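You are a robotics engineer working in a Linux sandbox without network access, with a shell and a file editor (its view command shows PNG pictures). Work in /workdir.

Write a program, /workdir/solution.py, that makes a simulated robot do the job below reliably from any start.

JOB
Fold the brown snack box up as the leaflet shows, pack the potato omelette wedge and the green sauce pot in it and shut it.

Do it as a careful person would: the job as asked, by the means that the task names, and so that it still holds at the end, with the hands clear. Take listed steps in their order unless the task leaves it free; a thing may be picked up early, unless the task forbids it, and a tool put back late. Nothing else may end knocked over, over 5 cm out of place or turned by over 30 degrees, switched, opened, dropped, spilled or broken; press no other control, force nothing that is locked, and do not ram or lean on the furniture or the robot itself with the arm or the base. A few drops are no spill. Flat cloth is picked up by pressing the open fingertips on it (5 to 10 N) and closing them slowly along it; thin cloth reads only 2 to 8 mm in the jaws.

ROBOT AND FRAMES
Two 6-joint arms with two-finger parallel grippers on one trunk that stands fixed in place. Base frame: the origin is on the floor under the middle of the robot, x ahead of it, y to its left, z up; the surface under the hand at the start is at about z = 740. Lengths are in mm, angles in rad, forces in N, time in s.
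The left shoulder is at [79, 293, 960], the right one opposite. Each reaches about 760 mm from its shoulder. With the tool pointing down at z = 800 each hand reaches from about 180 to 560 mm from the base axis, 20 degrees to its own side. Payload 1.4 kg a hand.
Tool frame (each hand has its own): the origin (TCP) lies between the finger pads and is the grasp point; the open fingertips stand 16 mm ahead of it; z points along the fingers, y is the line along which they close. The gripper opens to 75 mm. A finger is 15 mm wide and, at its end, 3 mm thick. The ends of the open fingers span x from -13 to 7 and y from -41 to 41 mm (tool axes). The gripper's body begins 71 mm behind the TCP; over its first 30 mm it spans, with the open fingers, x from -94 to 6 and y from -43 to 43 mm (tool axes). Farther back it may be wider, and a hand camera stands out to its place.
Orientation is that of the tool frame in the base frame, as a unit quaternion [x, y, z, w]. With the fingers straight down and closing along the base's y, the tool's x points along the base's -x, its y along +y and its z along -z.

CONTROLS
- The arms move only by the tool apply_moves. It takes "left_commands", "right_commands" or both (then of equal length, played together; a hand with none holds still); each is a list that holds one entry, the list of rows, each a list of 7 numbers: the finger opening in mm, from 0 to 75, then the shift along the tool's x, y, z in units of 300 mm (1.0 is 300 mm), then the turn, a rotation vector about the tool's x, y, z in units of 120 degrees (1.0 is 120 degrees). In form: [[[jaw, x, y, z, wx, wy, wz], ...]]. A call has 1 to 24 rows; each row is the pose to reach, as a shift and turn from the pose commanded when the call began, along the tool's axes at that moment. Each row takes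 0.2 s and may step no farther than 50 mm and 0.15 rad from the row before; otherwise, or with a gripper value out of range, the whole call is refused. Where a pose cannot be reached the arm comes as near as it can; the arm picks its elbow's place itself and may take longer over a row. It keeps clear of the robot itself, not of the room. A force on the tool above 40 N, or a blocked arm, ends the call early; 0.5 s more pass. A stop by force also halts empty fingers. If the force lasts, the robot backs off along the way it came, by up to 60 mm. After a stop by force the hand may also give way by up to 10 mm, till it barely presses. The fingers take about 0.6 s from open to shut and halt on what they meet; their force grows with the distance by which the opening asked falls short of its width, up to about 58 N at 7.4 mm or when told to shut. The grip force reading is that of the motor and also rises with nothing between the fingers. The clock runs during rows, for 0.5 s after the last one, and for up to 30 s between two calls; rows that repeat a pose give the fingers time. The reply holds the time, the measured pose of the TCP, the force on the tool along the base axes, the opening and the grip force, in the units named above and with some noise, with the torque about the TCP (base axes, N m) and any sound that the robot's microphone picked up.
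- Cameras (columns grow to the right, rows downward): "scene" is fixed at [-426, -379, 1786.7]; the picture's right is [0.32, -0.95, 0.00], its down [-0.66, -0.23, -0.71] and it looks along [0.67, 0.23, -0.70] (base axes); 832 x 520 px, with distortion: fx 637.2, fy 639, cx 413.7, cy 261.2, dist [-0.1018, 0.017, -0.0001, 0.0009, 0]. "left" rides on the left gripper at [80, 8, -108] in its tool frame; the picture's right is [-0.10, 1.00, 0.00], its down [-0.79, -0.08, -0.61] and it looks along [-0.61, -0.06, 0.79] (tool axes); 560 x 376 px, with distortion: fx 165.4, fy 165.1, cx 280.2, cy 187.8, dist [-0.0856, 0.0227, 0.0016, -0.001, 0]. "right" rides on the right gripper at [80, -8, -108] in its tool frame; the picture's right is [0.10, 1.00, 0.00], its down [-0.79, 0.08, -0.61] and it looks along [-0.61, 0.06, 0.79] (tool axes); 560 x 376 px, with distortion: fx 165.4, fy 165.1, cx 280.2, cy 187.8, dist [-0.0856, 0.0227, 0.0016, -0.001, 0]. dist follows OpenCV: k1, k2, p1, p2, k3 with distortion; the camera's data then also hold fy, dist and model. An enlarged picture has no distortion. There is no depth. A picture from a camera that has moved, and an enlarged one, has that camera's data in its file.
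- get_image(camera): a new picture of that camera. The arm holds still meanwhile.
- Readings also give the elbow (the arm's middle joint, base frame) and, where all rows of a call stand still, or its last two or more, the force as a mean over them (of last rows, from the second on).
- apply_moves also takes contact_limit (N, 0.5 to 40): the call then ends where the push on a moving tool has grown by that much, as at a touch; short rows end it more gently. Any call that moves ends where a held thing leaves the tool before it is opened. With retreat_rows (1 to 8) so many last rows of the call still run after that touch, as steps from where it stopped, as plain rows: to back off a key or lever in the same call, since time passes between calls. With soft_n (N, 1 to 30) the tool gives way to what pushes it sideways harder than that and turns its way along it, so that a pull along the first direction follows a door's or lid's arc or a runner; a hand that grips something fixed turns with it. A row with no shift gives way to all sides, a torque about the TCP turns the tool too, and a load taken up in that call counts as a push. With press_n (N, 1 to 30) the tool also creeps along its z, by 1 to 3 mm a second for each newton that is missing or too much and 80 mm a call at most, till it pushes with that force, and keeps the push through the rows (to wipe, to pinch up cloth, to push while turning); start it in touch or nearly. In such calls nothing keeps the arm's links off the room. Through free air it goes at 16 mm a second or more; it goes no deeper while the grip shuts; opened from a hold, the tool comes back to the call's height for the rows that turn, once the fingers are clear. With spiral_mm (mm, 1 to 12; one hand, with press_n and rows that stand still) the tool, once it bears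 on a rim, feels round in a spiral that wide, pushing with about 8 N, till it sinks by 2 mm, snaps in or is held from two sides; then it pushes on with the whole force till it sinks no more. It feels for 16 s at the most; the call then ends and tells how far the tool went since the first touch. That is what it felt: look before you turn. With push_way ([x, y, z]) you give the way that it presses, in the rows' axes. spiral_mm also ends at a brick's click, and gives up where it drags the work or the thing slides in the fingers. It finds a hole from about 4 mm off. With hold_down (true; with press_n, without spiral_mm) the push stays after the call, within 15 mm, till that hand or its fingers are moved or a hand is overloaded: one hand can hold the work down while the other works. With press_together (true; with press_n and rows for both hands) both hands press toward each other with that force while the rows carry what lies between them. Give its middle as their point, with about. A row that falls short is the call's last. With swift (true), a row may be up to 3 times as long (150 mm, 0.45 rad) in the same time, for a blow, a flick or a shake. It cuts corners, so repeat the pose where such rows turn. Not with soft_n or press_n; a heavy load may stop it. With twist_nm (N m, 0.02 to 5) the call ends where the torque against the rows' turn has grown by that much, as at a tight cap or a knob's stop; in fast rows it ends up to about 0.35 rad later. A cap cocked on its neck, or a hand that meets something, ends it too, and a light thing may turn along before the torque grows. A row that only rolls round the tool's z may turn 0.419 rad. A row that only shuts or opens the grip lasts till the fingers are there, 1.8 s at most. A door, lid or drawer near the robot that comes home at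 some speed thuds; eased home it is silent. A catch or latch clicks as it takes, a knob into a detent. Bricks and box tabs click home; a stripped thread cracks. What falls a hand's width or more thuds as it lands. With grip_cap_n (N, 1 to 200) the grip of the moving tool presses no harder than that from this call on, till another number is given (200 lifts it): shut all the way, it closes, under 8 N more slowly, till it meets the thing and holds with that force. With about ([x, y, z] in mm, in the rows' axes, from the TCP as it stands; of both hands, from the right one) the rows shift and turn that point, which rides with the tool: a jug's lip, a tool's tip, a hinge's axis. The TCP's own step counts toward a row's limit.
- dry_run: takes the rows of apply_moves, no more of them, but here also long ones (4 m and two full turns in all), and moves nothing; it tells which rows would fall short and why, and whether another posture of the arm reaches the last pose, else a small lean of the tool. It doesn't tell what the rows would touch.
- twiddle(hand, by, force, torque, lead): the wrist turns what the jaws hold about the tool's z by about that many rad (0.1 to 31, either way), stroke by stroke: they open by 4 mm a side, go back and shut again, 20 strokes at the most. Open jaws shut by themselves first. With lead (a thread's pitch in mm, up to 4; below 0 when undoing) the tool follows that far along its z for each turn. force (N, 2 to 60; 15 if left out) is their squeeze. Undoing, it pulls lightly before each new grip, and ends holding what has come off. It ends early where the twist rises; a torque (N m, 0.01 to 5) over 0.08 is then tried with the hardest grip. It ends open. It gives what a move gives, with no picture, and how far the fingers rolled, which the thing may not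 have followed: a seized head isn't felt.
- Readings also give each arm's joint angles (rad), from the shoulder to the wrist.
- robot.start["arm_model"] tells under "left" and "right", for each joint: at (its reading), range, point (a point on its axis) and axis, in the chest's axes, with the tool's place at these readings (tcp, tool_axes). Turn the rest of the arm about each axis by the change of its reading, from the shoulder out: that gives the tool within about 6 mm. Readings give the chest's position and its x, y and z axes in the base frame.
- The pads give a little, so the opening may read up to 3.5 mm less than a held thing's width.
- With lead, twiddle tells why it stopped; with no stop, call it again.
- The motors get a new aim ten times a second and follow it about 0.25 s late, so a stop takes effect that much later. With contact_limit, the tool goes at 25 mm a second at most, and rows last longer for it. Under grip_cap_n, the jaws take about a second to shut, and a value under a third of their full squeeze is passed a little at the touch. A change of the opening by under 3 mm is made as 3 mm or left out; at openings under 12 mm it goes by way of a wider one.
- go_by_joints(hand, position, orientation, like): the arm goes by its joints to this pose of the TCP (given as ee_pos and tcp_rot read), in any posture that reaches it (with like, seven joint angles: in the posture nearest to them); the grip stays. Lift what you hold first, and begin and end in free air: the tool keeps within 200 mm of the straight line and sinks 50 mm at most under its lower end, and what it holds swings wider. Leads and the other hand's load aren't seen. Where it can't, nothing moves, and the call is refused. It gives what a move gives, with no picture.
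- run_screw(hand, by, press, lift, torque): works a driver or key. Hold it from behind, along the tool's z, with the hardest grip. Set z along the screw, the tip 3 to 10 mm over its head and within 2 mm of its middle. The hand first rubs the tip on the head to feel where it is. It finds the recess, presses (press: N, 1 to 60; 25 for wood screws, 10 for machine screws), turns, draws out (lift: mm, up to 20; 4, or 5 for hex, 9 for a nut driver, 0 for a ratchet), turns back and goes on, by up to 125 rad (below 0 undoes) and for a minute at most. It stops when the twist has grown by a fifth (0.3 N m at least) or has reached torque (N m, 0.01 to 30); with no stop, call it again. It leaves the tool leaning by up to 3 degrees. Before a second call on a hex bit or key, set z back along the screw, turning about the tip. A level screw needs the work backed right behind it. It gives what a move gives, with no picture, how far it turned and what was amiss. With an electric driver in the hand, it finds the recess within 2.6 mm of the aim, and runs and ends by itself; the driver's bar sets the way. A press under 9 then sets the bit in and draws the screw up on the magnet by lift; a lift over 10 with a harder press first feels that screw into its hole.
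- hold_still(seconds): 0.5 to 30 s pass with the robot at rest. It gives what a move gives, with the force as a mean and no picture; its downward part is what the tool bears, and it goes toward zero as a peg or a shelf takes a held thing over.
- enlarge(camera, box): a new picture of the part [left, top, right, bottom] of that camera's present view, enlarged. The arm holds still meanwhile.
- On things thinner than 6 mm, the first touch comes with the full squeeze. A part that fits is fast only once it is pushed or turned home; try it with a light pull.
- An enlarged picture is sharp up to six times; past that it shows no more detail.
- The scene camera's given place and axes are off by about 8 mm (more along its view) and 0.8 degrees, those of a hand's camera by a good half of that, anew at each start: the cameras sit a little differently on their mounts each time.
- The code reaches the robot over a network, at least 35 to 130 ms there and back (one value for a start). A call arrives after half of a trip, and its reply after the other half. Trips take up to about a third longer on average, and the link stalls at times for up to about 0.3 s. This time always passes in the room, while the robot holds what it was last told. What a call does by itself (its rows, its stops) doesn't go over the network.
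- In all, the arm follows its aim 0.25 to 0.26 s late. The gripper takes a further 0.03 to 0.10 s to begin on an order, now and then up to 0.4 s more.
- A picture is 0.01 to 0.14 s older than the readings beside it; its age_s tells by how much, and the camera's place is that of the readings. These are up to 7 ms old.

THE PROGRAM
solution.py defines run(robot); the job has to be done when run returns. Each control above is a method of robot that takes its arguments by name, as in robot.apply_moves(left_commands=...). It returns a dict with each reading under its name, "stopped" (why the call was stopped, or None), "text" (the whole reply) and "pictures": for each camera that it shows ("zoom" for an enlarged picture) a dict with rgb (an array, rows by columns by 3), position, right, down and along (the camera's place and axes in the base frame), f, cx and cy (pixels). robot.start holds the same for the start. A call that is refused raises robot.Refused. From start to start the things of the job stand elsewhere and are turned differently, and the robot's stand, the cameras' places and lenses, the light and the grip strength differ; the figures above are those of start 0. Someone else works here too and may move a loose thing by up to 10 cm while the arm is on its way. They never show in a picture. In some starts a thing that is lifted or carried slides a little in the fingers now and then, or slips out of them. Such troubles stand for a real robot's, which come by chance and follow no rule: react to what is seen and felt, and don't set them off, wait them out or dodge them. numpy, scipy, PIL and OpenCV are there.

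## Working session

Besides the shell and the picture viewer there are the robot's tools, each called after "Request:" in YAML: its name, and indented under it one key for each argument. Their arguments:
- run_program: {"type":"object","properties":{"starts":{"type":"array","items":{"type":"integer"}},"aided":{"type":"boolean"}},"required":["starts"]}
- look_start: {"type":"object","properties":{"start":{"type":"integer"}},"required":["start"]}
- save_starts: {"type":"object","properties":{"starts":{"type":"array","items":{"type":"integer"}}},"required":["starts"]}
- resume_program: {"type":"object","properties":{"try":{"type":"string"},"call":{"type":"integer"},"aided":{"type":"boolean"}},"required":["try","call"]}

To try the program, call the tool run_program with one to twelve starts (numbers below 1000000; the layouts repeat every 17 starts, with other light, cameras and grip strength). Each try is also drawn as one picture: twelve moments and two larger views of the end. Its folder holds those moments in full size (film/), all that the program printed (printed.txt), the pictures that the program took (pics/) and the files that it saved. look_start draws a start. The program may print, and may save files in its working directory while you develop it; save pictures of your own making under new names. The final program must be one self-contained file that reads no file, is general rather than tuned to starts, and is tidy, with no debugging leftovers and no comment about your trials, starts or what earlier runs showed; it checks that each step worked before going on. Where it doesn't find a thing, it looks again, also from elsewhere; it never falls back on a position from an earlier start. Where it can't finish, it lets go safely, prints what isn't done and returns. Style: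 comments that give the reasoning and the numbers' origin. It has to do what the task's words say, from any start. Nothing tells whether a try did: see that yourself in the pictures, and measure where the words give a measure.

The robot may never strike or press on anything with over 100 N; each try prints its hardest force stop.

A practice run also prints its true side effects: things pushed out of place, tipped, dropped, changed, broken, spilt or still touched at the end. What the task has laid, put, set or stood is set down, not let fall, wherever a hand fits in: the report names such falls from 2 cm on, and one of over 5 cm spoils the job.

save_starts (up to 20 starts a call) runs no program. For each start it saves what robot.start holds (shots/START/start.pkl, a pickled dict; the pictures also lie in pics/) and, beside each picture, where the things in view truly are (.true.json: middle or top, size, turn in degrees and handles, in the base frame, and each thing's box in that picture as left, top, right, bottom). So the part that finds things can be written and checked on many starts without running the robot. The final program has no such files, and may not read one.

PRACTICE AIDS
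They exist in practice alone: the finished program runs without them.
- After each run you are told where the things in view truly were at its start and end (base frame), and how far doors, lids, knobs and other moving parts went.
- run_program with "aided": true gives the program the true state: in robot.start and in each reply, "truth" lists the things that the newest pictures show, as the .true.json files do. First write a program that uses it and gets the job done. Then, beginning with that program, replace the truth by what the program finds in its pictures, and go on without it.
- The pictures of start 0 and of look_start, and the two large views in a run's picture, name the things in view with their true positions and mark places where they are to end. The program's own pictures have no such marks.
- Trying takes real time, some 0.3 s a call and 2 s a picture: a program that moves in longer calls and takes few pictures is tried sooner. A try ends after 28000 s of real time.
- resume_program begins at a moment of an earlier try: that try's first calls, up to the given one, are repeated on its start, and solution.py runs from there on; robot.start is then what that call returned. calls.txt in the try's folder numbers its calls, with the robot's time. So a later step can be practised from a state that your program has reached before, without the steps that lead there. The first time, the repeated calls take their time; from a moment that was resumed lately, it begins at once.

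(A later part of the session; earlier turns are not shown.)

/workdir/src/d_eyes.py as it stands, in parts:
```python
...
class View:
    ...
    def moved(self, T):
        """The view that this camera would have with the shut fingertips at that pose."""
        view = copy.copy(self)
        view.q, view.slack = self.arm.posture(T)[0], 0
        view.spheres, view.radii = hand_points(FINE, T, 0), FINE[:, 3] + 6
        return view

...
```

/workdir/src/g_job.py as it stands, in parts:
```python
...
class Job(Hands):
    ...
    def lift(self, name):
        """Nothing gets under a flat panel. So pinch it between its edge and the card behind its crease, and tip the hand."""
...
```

View /workdir/v.png

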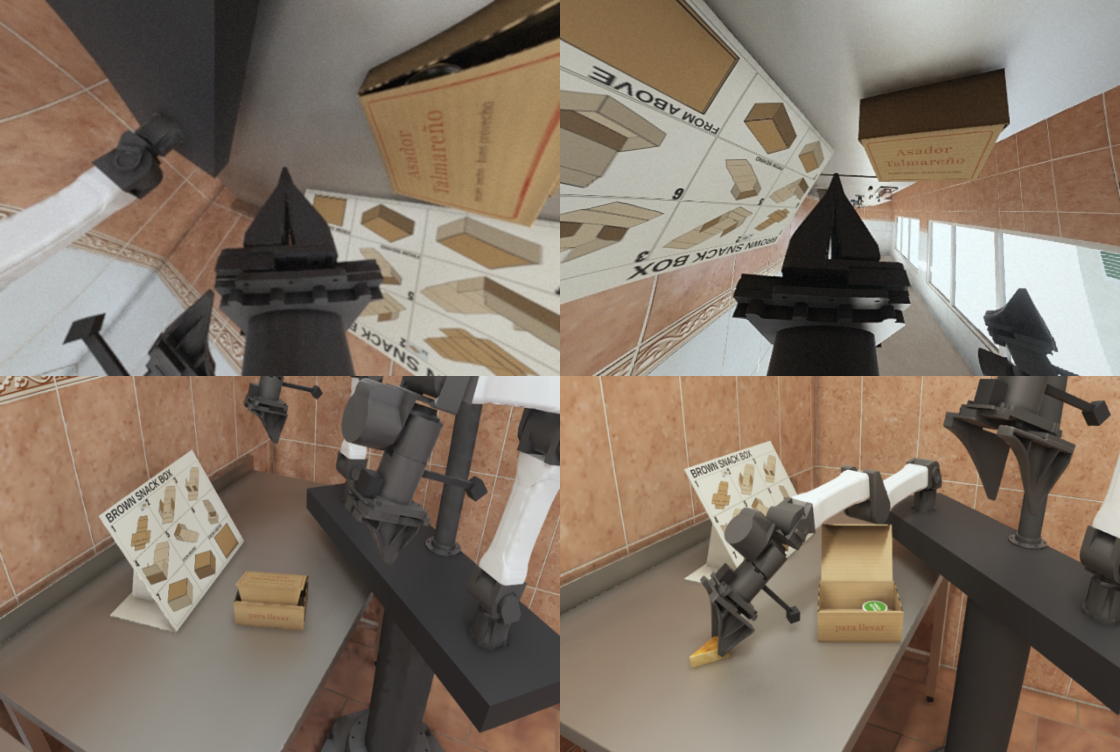

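Request:
run_program:
  starts: [68,77,81,72]
  aided: true

```text
start 68: the program ran to its end; ended at 1261 s after 539 calls; force stops 0; side effects: none; picture: runs/067_start68/film.png
truly, at the start (base frame, mm): brown snack box middle [408.0, -17.0, 741.0], turned 139.0 degrees; potato omelette wedge middle [696.0, 28.0, 752.0], turned -152.0 degrees; brown snack box inside top [407.0, -18.0, 742.0], turned 139.0 degrees; green sauce pot middle [537.0, 131.0, 754.0], turned 98.0 degrees; brown snack box right ear middle [381.0, 123.0, 741.0], turned to -0.0 degrees (shut 90.0, open 0.0); brown snack box lid middle [288.0, -156.0, 741.0], turned to 0.0 degrees (shut 90.0, open 0.0); brown snack box back wall middle [347.0, -88.0, 741.0], turned to -0.0 degrees (shut 90.0, open 0.0); brown snack box right side wall middle [323.0, 56.0, 741.0], turned to -0.0 degrees (shut 90.0, open 0.0); brown snack box lid flap middle [233.0, -220.0, 741.0], turned to 0.0 degrees (shut 90.0, open 0.0); brown snack box wall top middle [490.0, 79.0, 741.0], turned to -0.0 degrees (shut 90.0, open 0.0); brown snack box front wall middle [468.0, 54.0, 741.0], turned to -0.0 degrees (shut 90.0, open 0.0); brown snack box inner wall middle [512.0, 104.0, 741.0], turned to -0.0 degrees (shut 90.0, open 0.0); brown snack box left side wall middle [493.0, -90.0, 741.0], turned to -0.0 degrees (shut 90.0, open 0.0); brown snack box left ear middle [550.0, -22.0, 741.0], turned to -0.0 degrees (shut 90.0, open 0.0); leaflet middle [520.0, -425.0, 873.0], turned -129.0 degrees
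truly, at the end (base frame, mm): brown snack box middle [380.0, -27.0, 741.0], turned 158.0 degrees; leaflet middle [520.0, -425.0, 873.0], turned -129.0 degrees; brown snack box back wall middle [357.0, -84.0, 772.0], turned to 91.1 degrees (shut 90.0, open 0.0); brown snack box lid middle [379.0, -29.0, 800.0], turned to 92.2 degrees (shut 90.0, open 0.0); brown snack box wall top middle [403.0, 29.0, 803.0], turned to 86.2 degrees (shut 90.0, open 0.0); brown snack box left side wall middle [455.0, -57.0, 772.0], turned to 89.8 degrees (shut 90.0, open 0.0); brown snack box front wall middle [404.0, 31.0, 772.0], turned to 89.6 degrees (shut 90.0, open 0.0); brown snack box inner wall middle [402.0, 26.0, 773.0], turned to 93.1 degrees (shut 90.0, open 0.0); brown snack box right side wall middle [305.0, 4.0, 772.0], turned to 89.8 degrees (shut 90.0, open 0.0)
truly, parts that move: brown snack box right ear turns from 90 (shut) to 0 (open) degrees: -0 at the start, -27.5 to 163.5 on the way, 89.6 at the end; brown snack box lid turns from 90 (shut) to 0 (open) degrees: 0 at the start, -28.4 to 92.2 on the way, 92.2 at the end; brown snack box back wall turns from 90 (shut) to 0 (open) degrees: -0 at the start, -0.6 to 91.5 on the way, 91.1 at the end; brown snack box right side wall turns from 90 (shut) to 0 (open) degrees: -0 at the start, -0 to 153 on the way, 89.8 at the end; brown snack box lid flap turns from 90 (shut) to 0 (open) degrees: 0 at the start, 0 to 172 on the way, 102.6 at the end; brown snack box wall top turns from 90 (shut) to 0 (open) degrees: -0 at the start, -0.5 to 90.6 on the way, 86.2 at the end; brown snack box front wall turns from 90 (shut) to 0 (open) degrees: -0 at the start, -0.1 to 90.4 on the way, 89.6 at the end; brown snack box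 inner wall turns from 90 (shut) to 0 (open) degrees: -0 at the start, -0.2 to 140.3 on the way, 93.1 at the end
pack wedge: the right hand has no clear way
pack wedge: the right hand has no clear way
pack wedge: the left hand has no clear way
tuck_flap: the box is not where it was
Done.
t1260 n539 prepare,Lwall+,Lwall+,Fwall+,Linner,Lwall-,Fwall-,ear+,ear-,F_front,Lflap,Lflap,Fflap,raise_lid,packpot,packwedge,!,packwedge,!,packwedge,!,packwedge,lower_lid,tuck_flap,tuck_flap,!,press_lid,None,None

start 77: the program ran to its end; ended at 1168 s after 499 calls; force stops 0; side effects: sb tortilla broken; picture: runs/067_start77/film.png
truly, at the start (base frame, mm): brown snack box middle [354.0, -129.0, 741.0], turned 170.0 degrees; potato omelette wedge middle [604.0, 15.0, 752.0], turned -131.0 degrees; brown snack box inside top [354.0, -130.0, 742.0], turned 170.0 degrees; green sauce pot middle [493.0, 136.0, 752.0], turned -4.0 degrees; brown snack box back wall middle [339.0, -221.0, 741.0], turned to -0.0 degrees (shut 90.0, open 0.0); brown snack box left side wall middle [465.0, -148.0, 741.0], turned to -0.0 degrees (shut 90.0, open 0.0); brown snack box right side wall middle [244.0, -110.0, 741.0], turned to -0.0 degrees (shut 90.0, open 0.0); brown snack box lid middle [324.0, -309.0, 741.0], turned to -0.0 degrees (shut 90.0, open 0.0); brown snack box front wall middle [370.0, -37.0, 741.0], turned to -0.0 degrees (shut 90.0, open 0.0); brown snack box left ear middle [479.0, -60.0, 741.0], turned to -0.0 degrees (shut 90.0, open 0.0); brown snack box wall top middle [376.0, -4.0, 741.0], turned to -0.0 degrees (shut 90.0, open 0.0); leaflet middle [588.0, -264.0, 873.0], turned -125.0 degrees; brown snack box right ear middle [259.0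, -23.0, 741.0], turned to -0.0 degrees (shut 90.0, open 0.0); brown snack box inner wall middle [381.0, 28.0, 741.0], turned to -0.0 degrees (shut 90.0, open 0.0); brown snack box lid flap middle [310.0, -393.0, 741.0], turned to 0.0 degrees (shut 90.0, open 0.0)
truly, at the end (base frame, mm): brown snack box middle [387.0, -53.0, 741.0], turned 153.0 degrees; green sauce pot middle [351.0, -44.0, 754.0], turned -152.0 degrees; brown snack box back wall middle [360.0, -108.0, 772.0], turned to 91.1 degrees (shut 90.0, open 0.0); brown snack box lid middle [386.0, -55.0, 802.0], turned to 90.0 degrees (shut 90.0, open 0.0); leaflet middle [588.0, -264.0, 873.0], turned -125.0 degrees; brown snack box left side wall middle [460.0, -90.0, 772.0], turned to 89.7 degrees (shut 90.0, open 0.0); brown snack box right side wall middle [315.0, -16.0, 772.0], turned to 89.7 degrees (shut 90.0, open 0.0); brown snack box wall top middle [414.0, 1.0, 803.0], turned to 82.2 degrees (shut 90.0, open 0.0); brown snack box lid flap middle [410.0, -9.0, 775.0], turned to 102.8 degrees (shut 90.0, open 0.0); brown snack box front wall middle [415.0, 3.0, 772.0], turned to 89.6 degrees (shut 90.0, open 0.0); brown snack box inner wall middle [413.0, -2.0, 773.0], turned to 97.1 degrees (shut 90.0, open 0.0)
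truly, parts that move: brown snack box back wall turns from 90 (shut) to 0 (open) degrees: -0 at the start, -0.4 to 91.5 on the way, 91.1 at the end; brown snack box left side wall turns from 90 (shut) to 0 (open) degrees: -0 at the start, -0 to 155.6 on the way, 89.7 at the end; brown snack box right side wall turns from 90 (shut) to 0 (open) degrees: -0 at the start, -0 to 153.7 on the way, 89.7 at the end; brown snack box lid turns from 90 (shut) to 0 (open) degrees: -0 at the start, -28.5 to 90 on the way, 90 at the end; brown snack box front wall turns from 90 (shut) to 0 (open) degrees: -0 at the start, -0.1 to 90.4 on the way, 89.6 at the end; brown snack box left ear turns from 90 (shut) to 0 (open) degrees: -0 at the start, -37.5 to 155.8 on the way, 89.6 at the end; brown snack box wall top turns from 90 (shut) to 0 (open) degrees: -0 at the start, -0 to 88 on the way, 82.2 at the end; brown snack box right ear turns from 90 (shut) to 0 (open) degrees: -0 at the start, -28.4 to 163.7 on the way, 89.6 at the end
pack wedge: the wedge had to be drawn nearer first
Done.
t1168 n499 prepare,Lwall+,Lwall+,Fwall+,Linner,Lwall-,Lwall-,Fwall-,ear+,ear-,F_front,Lflap,Fflap,raise_lid,packpot,packwedge,!,packwedge,lower_lid,tuck_flap,press_lid,press_lid,None,None

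start 81: the program ran to its end; ended at 1019 s after 424 calls; force stops 0; side effects: none; picture: runs/067_start81/film.png
truly, at the start (base frame, mm): brown snack box middle [340.0, -87.0, 741.0], turned 136.0 degrees; potato omelette wedge middle [528.0, 88.0, 752.0], turned 19.0 degrees; brown snack box inside top [339.0, -87.0, 742.0], turned 136.0 degrees; green sauce pot middle [706.0, 96.0, 752.0], turned 118.0 degrees; brown snack box back wall middle [274.0, -153.0, 741.0], turned to -0.0 degrees (shut 90.0, open 0.0); brown snack box right side wall middle [259.0, -8.0, 741.0], turned to -0.0 degrees (shut 90.0, open 0.0); brown snack box left side wall middle [420.0, -165.0, 741.0], turned to -0.0 degrees (shut 90.0, open 0.0); brown snack box front wall middle [405.0, -20.0, 741.0], turned to -0.0 degrees (shut 90.0, open 0.0); brown snack box lid middle [212.0, -217.0, 741.0], turned to -0.0 degrees (shut 90.0, open 0.0); brown snack box wall top middle [428.0, 4.0, 741.0], turned to -0.0 degrees (shut 90.0, open 0.0); brown snack box right ear middle [322.0, 55.0, 741.0], turned to -0.0 degrees (shut 90.0, open 0.0); brown snack box left ear middle [482.0, -101.0, 741.0], turned to -0.0 degrees (shut 90.0, open 0.0); brown snack box inner wall middle [451.0, 28.0, 741.0], turned to -0.0 degrees (shut 90.0, open 0.0); brown snack box lid flap middle [152.0, -278.0, 741.0], turned to 0.0 degrees (shut 90.0, open 0.0); leaflet middle [439.0, -477.0, 873.0], turned -156.0 degrees
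truly, at the end (base frame, mm): brown snack box middle [403.0, -16.0, 741.0], turned 160.0 degrees; leaflet middle [439.0, -477.0, 873.0], turned -156.0 degrees; brown snack box back wall middle [382.0, -74.0, 772.0], turned to 91.1 degrees (shut 90.0, open 0.0); brown snack box wall top middle [424.0, 40.0, 803.0], turned to 85.7 degrees (shut 90.0, open 0.0); brown snack box lid middle [402.0, -18.0, 799.0], turned to 92.9 degrees (shut 90.0, open 0.0); brown snack box front wall middle [425.0, 42.0, 772.0], turned to 89.6 degrees (shut 90.0, open 0.0); brown snack box inner wall middle [423.0, 37.0, 773.0], turned to 93.7 degrees (shut 90.0, open 0.0); brown snack box right side wall middle [327.0, 12.0, 772.0], turned to 90.2 degrees (shut 90.0, open 0.0); brown snack box left side wall middle [479.0, -44.0, 772.0], turned to 89.9 degrees (shut 90.0, open 0.0)
truly, parts that move: brown snack box back wall turns from 90 (shut) to 0 (open) degrees: -0 at the start, -0.2 to 91.5 on the way, 91.1 at the end; brown snack box right side wall turns from 90 (shut) to 0 (open) degrees: -0 at the start, -0 to 152.9 on the way, 90.2 at the end; brown snack box left side wall turns from 90 (shut) to 0 (open) degrees: -0 at the start, -0 to 161 on the way, 89.9 at the end; brown snack box front wall turns from 90 (shut) to 0 (open) degrees: -0 at the start, -0.1 to 90.4 on the way, 89.6 at the end; brown snack box lid turns from 90 (shut) to 0 (open) degrees: -0 at the start, -28.6 to 92.9 on the way, 92.9 at the end; brown snack box wall top turns from 90 (shut) to 0 (open) degrees: -0 at the start, -0.2 to 89 on the way, 85.7 at the end; brown snack box right ear turns from 90 (shut) to 0 (open) degrees: -0 at the start, -27.5 to 162.5 on the way, 89.6 at the end; brown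 snack box left ear turns from 90 (shut) to 0 (open) degrees: -0 at the start, -58.9 to 156.8 on the way, 89.6 at the end
Done.
t1019 n424 prepare,Lwall+,Lwall+,Fwall+,Linner,Lwall-,Fwall-,ear+,ear-,F_front,Lflap,Fflap,raise_lid,packpot,packwedge,lower_lid,tuck_flap,press_lid,None,None

start 72: the program ran to its end; ended at 1222 s after 495 calls; force stops 0; side effects: none; picture: runs/067_start72/film.png
truly, at the start (base frame, mm): brown snack box middle [399.0, -251.0, 741.0], turned 132.0 degrees; potato omelette wedge middle [595.0, -5.0, 752.0], turned -109.0 degrees; brown snack box inside top [398.0, -251.0, 742.0], turned 132.0 degrees; green sauce pot middle [416.0, 73.0, 752.0], turned 107.0 degrees; brown snack box right side wall middle [325.0, -167.0, 741.0], turned to -0.0 degrees (shut 90.0, open 0.0); brown snack box back wall middle [330.0, -313.0, 741.0], turned to -0.0 degrees (shut 90.0, open 0.0); brown snack box right ear middle [391.0, -108.0, 741.0], turned to -0.0 degrees (shut 90.0, open 0.0); brown snack box front wall middle [469.0, -188.0, 741.0], turned to -0.0 degrees (shut 90.0, open 0.0); brown snack box lid middle [263.0, -372.0, 741.0], turned to -0.0 degrees (shut 90.0, open 0.0); brown snack box wall top middle [494.0, -166.0, 741.0], turned to -0.0 degrees (shut 90.0, open 0.0); brown snack box left side wall middle [474.0, -334.0, 741.0], turned to -0.0 degrees (shut 90.0, open 0.0); brown snack box inner wall middle [518.0, -144.0, 741.0], turned to -0.0 degrees (shut 90.0, open 0.0); brown snack box left ear middle [540.0, -275.0, 741.0], turned to -0.0 degrees (shut 90.0, open 0.0); brown snack box lid flap middle [200.0, -429.0, 741.0], turned to 0.0 degrees (shut 90.0, open 0.0); leaflet middle [626.0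, -415.0, 873.0], turned -136.0 degrees
truly, at the end (base frame, mm): brown snack box middle [398.0, -24.0, 741.0], turned 155.0 degrees; brown snack box back wall middle [372.0, -80.0, 772.0], turned to 91.1 degrees (shut 90.0, open 0.0); brown snack box lid middle [397.0, -27.0, 799.0], turned to 93.0 degrees (shut 90.0, open 0.0); brown snack box wall top middle [424.0, 30.0, 803.0], turned to 85.3 degrees (shut 90.0, open 0.0); brown snack box left side wall middle [471.0, -59.0, 772.0], turned to 90.0 degrees (shut 90.0, open 0.0); leaflet middle [626.0, -415.0, 873.0], turned -136.0 degrees; brown snack box right side wall middle [325.0, 11.0, 772.0], turned to 89.7 degrees (shut 90.0, open 0.0); brown snack box front wall middle [425.0, 32.0, 772.0], turned to 89.6 degrees (shut 90.0, open 0.0); brown snack box inner wall middle [423.0, 27.0, 773.0], turned to 94.0 degrees (shut 90.0, open 0.0)
truly, parts that move: brown snack box right side wall turns from 90 (shut) to 0 (open) degrees: -0 at the start, -0 to 150.5 on the way, 89.7 at the end; brown snack box back wall turns from 90 (shut) to 0 (open) degrees: -0 at the start, -0.1 to 91.5 on the way, 91.1 at the end; brown snack box right ear turns from 90 (shut) to 0 (open) degrees: -0 at the start, -21.9 to 163.1 on the way, 89.6 at the end; brown snack box front wall turns from 90 (shut) to 0 (open) degrees: -0 at the start, -0.1 to 90.5 on the way, 89.6 at the end; brown snack box lid turns from 90 (shut) to 0 (open) degrees: -0 at the start, -28.6 to 93 on the way, 93 at the end; brown snack box wall top turns from 90 (shut) to 0 (open) degrees: -0 at the start, -0 to 90.4 on the way, 85.3 at the end; brown snack box left side wall turns from 90 (shut) to 0 (open) degrees: -0 at the start, -0 to 155.7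 on the way, 90 at the end; brown snack box inner wall turns from 90 (shut) to 0 (open) degrees: -0 at the start, -0.2 to 141.2 on the way, 94 at the end
Done.
t1222 n495 prepare,Lwall-,Fwall-,Linner,Lwall+,Lwall+,Lwall+,Fwall+,ear+,ear-,F_front,Lflap,Lflap,Lflap,Lflap,Fflap,raise_lid,packpot,packwedge,lower_lid,tuck_flap,press_lid,None,None
```

```bash
cd /workdir
a=$(grep -m1 "== .*pack wedge" runs/067_start77/log.txt | awk '{print $2}'); ./lg 067_start77 $a $((a+45)) 130 | head -44
```

```text
 390 see [] 1 109/134 [293.8 2.3 -8.8] [289 3 -8] {'top': '88/83'} 
 390 pot 0.81 [256.3 -2.2 0 ] (array([252., 1., 754]), -132)
== 390 t937 pack wedge | wall+=91 wall-=90 ear+=89 ear-=90 front=93 top=88 inner=92 back=92 lid=-30 flap=101
 393 wedge 0.81 [601.5 4 -132 ] (array([604., 15., 752]), -131)
 395 rake l [261 66 65] err [0 1 -3] jaw 0 | [289 3 -8]
 396 wedge 0.82 [546.8 35.8 -132 ] (array([548., 47., 752]), -132)
 RECOVER
 397 let_go l [261 66 66] err [0 1 -2] jaw 0 | [289 3 -8]
 398 let_go l [261 66 66] err [0 1 -2] jaw 16 | [289 3 -8]
 399 withdraw l [260 66 143] err [-0 1 -4] jaw 16 | [289 3 -8]
 415 see [] 6 937/1109 [293.6 1.2 -8.6] [289 3 -8] {'top': '88/83'} 
 415 wedge 0.59 [544 36 -132] (array([548., 47., 752]), -132)
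== 415 t979 pack wedge | wall+=92 wall-=90 ear+=89 ear-=90 front=93 top=88 inner=92 back=93 lid=-31 flap=101
 417 wedge 0.88 [547 36 -132] (array([548., 47., 752]), -132)
 418 take_up l [246 61 43] err [-1 -1 2] jaw 75 | [289 3 -8]
 419 wedge 0.87 [545.5 36 -132 ] (array([548., 47., 752]), -132)
 420 take_up l [245 62 8] err [-0 0 1] jaw 75 | [289 3 -8]
 421 take_up l [244 61 7] err [-1 -1 -0] jaw 53 | [289 3 -8]
 422 take_up l [243 62 6] err [-2 -0 -1] jaw 38 | [289 3 -8]
 423 take_up l [241 63 16] err [-4 1 -7] jaw 38 | [289 3 -8]
 424 take_up l [242 65 100] err [-2 3 -7] jaw 38 | [289 3 -8]
 427 see [] 1 129/182 [293.2 0.9 -8.7] [289 3 -8] {'top': '88/83', 'inner': '92/96'} 
 428 set_down l [27 4 24] err [-5 3 -5] jaw 38 | [289 3 -8]
 429 set_down l [27 3 7] err [-4 2 -1] jaw 38 | [289 3 -8]
 430 release_load l [29 2 8] err [-2 1 -0] jaw 48 | [289 3 -8]
 431 release_load l [31 1 108] err [0 -0 -0] jaw 48 | [289 3 -8]
 433 see [] 1 122/146 [294.4 2.9 -9.2] [289 3 -8] {'top': '88/83'} 
 433 wedge 0.80 [325.9 -6.1 105 ] (array([325., -11., 754]), 105)
== 433 t1018 lower_lid | wall+=92 wall-=90 ear+=88 ear-=90 front=93 top=88 inner=92 back=93 lid=-31 flap=101
```

```bash
cd /workdir; a=$(grep -m1 "== .*pack wedge" runs/067_start68/log.txt | awk '{print $2}'); ./lg 067_start68 $a 540 140 | grep -v "let_go\|withdraw" | head -64
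```

```text
 367 see [] 1 100/117 [370.4 -33.5 -20.1] [375 -35 -20] 
 367 pot 0.81 [329.9 -39.5 0 ] (array([336., -38., 754]), -119)
== 367 t908 pack wedge | wall+=92 wall-=90 ear+=88 ear-=89 front=93 top=88 inner=92 back=93 lid=-31 flap=97
 370 wedge 0.87 [684.5 21.5 -153 ] (array([696., 28., 752]), -152)
 371 take_up r [273 151 44] err [-0 1 2] jaw 73 | [375 -35 -20]
 372 wedge 0.82 [684.5 21.5 -153 ] (array([696., 28., 752]), -152)
 373 take_up r [269 148 4] err [-4 -2 -4] jaw 73 | [375 -35 -20]
 374 take_up r [271 151 6] err [-2 0 -2] jaw 53 | [375 -35 -20]
 375 take_up r [271 151 5] err [-2 0 -3] jaw 45 | [375 -35 -20]
 376 take_up r [267 146 12] err [-6 -4 -12] jaw 45 | [375 -35 -20]
 377 take_up r [270 147 98] err [-3 -4 -11] jaw 45 | [375 -35 -20]
 RECOVER
 379 hands_off r [271 149 5] err [-2 -1 -3] jaw 45 | [375 -35 -20]
 380 release_load r [271 149 5] err [-2 -1 -3] jaw 55 | [375 -35 -20]
 381 release_load r [272 149 104] err [-1 -1 -4] jaw 55 | [375 -35 -20]
 399 see [] 6 1208/1367 [369 -35.8 -20.3] [375 -35 -20] 
 399 wedge 0.60 [676 20 -159] (array([695., 26., 752]), -152)
== 399 t963 pack wedge | wall+=92 wall-=90 ear+=88 ear-=89 front=93 top=88 inner=92 back=93 lid=-30 flap=97
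 401 wedge 0.87 [683.5 21.5 -153 ] (array([695., 26., 752]), -152)
 402 take_up r [269 162 49] err [2 0 7] jaw 75 | [375 -35 -20]
 403 wedge 0.26 None (array([695., 26., 752]), -152)
 404 take_up r [268 161 9] err [2 -1 1] jaw 75 | [375 -35 -20]
 405 take_up r [267 162 5] err [1 -0 -3] jaw 53 | [375 -34 -20]
 406 take_up r [267 160 5] err [1 -2 -3] jaw 45 | [375 -34 -20]
 407 take_up r [267 163 28] err [0 1 4] jaw 45 | [375 -34 -20]
 408 take_up r [257 153 93] err [-9 -9 -16] jaw 45 | [375 -34 -20]
 RECOVER
 410 hands_off r [265 162 8] err [-1 0 -0] jaw 45 | [375 -34 -20]
 411 release_load r [265 163 5] err [-1 0 -3] jaw 54 | [375 -34 -20]
 412 release_load r [261 157 107] err [-5 -5 -1] jaw 54 | [375 -34 -20]
 430 see [] 6 1218/1359 [369.1 -35.2 -20.3] [375 -34 -20] 
 430 wedge 0.62 [672 24 -159] (array([692., 31., 752]), -156)
== 430 t1015 pack wedge | wall+=92 wall-=90 ear+=88 ear-=89 front=93 top=88 inner=92 back=93 lid=-30 flap=97
 432 wedge 0.85 [676.5 25.5 -156 ] (array([692., 31., 752]), -156)
 433 take_up l [270 154 47] err [-0 -1 5] jaw 75 | [375 -34 -20]
 434 wedge 0.71 [679.5 27 -159 ] (array([692., 31., 752]), -156)
 435 take_up l [269 159 8] err [-3 2 -1] jaw 75 | [375 -34 -20]
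 436 take_up l [269 160 7] err [-3 3 -1] jaw 53 | [375 -34 -20]
 437 take_up l [269 160 6] err [-3 3 -2] jaw 45 | [375 -34 -20]
 438 take_up l [263 160 7] err [-8 4 -17] jaw 44 | [375 -34 -20]
 439 take_up l [269 160 100] err [-3 3 -8] jaw 44 | [375 -34 -20]
 RECOVER
 441 hands_off l [270 156 7] err [-2 -1 -2] jaw 44 | [375 -34 -20]
 442 release_load l [271 156 6] err [-0 -1 -2] jaw 54 | [375 -34 -20]
 443 release_load l [271 158 106] err [-1 1 -2] jaw 54 | [375 -34 -20]
 461 see [] 6 1212/1364 [369.6 -34.6 -20.3] [375 -34 -20] 
 461 wedge 0.62 [676 24 -162] (array([693., 30., 752]), -158)
== 461 t1066 pack wedge | wall+=92 wall-=90 ear+=88 ear-=89 front=93 top=87 inner=92 back=92 lid=-30 flap=97
 463 wedge 0.84 [679 25.5 -159 ] (array([693., 30., 752]), -158)
 464 take_up l [271 155 42] err [-1 -0 -0] jaw 75 | [375 -34 -20]
 465 wedge 0.78 [679 25.5 -162 ] (array([693., 30., 752]), -158)
 466 take_up l [271 154 11] err [-0 -1 3] jaw 75 | [375 -34 -20]
 467 take_up l [270 154 8] err [-1 -0 -1] jaw 53 | [375 -34 -20]
 468 take_up l [270 155 7] err [-1 0 -1] jaw 44 | [375 -34 -20]
 469 take_up l [267 156 8] err [-4 1 -16] jaw 44 | [375 -34 -20]
 470 take_up l [267 156 92] err [-4 2 -17] jaw 44 | [375 -34 -20]
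 472 see [] 1 92/166 [368.7 -33.2 -21.4] [375 -34 -20] 
 473 set_down l [23 2 25] err [-5 2 -5] jaw 44 | [375 -34 -20]
 474 set_down l [25 2 8] err [-2 2 -0] jaw 44 | [377 -36 -20]
 475 release_load l [26 1 8] err [-2 2 -1] jaw 54 | [377 -36 -20]
 476 release_load l [28 0 107] err [1 1 -2] jaw 54 | [377 -36 -20]
 479 see [] 1 125/158 [372.1 -35.3 -21 ] [377 -36 -20] 
 479 wedge 0.80 [394.6 -35.3 -168 ] (array([409., -31., 754]), -169)
== 479 t1104 lower_lid | wall+=92 wall-=90 ear+=88 ear-=89 front=93 top=87 inner=92 back=92 lid=-30 flap=97
```

```bash
cd /workdir; ls; ls runs | tail -30; wc -l src/*.py
```

```text
dev
final_066.py
lg
mont.py
pics
runs
shots
solution.py
src
src_bak11
src_bak12
src_bak13
start0
v.png
v2.png
view_all.py
062_start31
062_start38
062_start44
062_start49
063_start51
063_start53
063_start54
063_start55
063_start56
063_start57
063_start58
063_start61
063_start63
063_start67
064_start55
065_start55
066_start68
066_start69
066_start70
066_start72
066_start76
066_start77
066_start79
066_start81
066_start82
066_start83
067_start68
067_start72
067_start77
067_start81
   197 src/a_geo.py
   236 src/b_arm.py
   244 src/c_room.py
   410 src/d_eyes.py
    14 src/data40.py
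    54 src/dry.py
   349 src/e_strokes.py
     9 src/ed.py
     9 src/ev.py
   398 src/f_hands.py
   452 src/g_job.py
    10 src/gr.py
    25 src/ld.py
    11 src/lifts.py
     7 src/show40.py
    26 src/sim.py
     4 src/t.py
    20 src/t2.py
    11 src/t3.py
    13 src/v.py
    13 src/vt.py
    84 src/x_aid.py
    31 src/x_data.py
    21 src/x_drag.py
     3 src/x_fix.py
    16 src/x_flap.py
    21 src/x_pinch.py
    20 src/x_shy.py
    12 src/x_sweep.py
  2720 total
```

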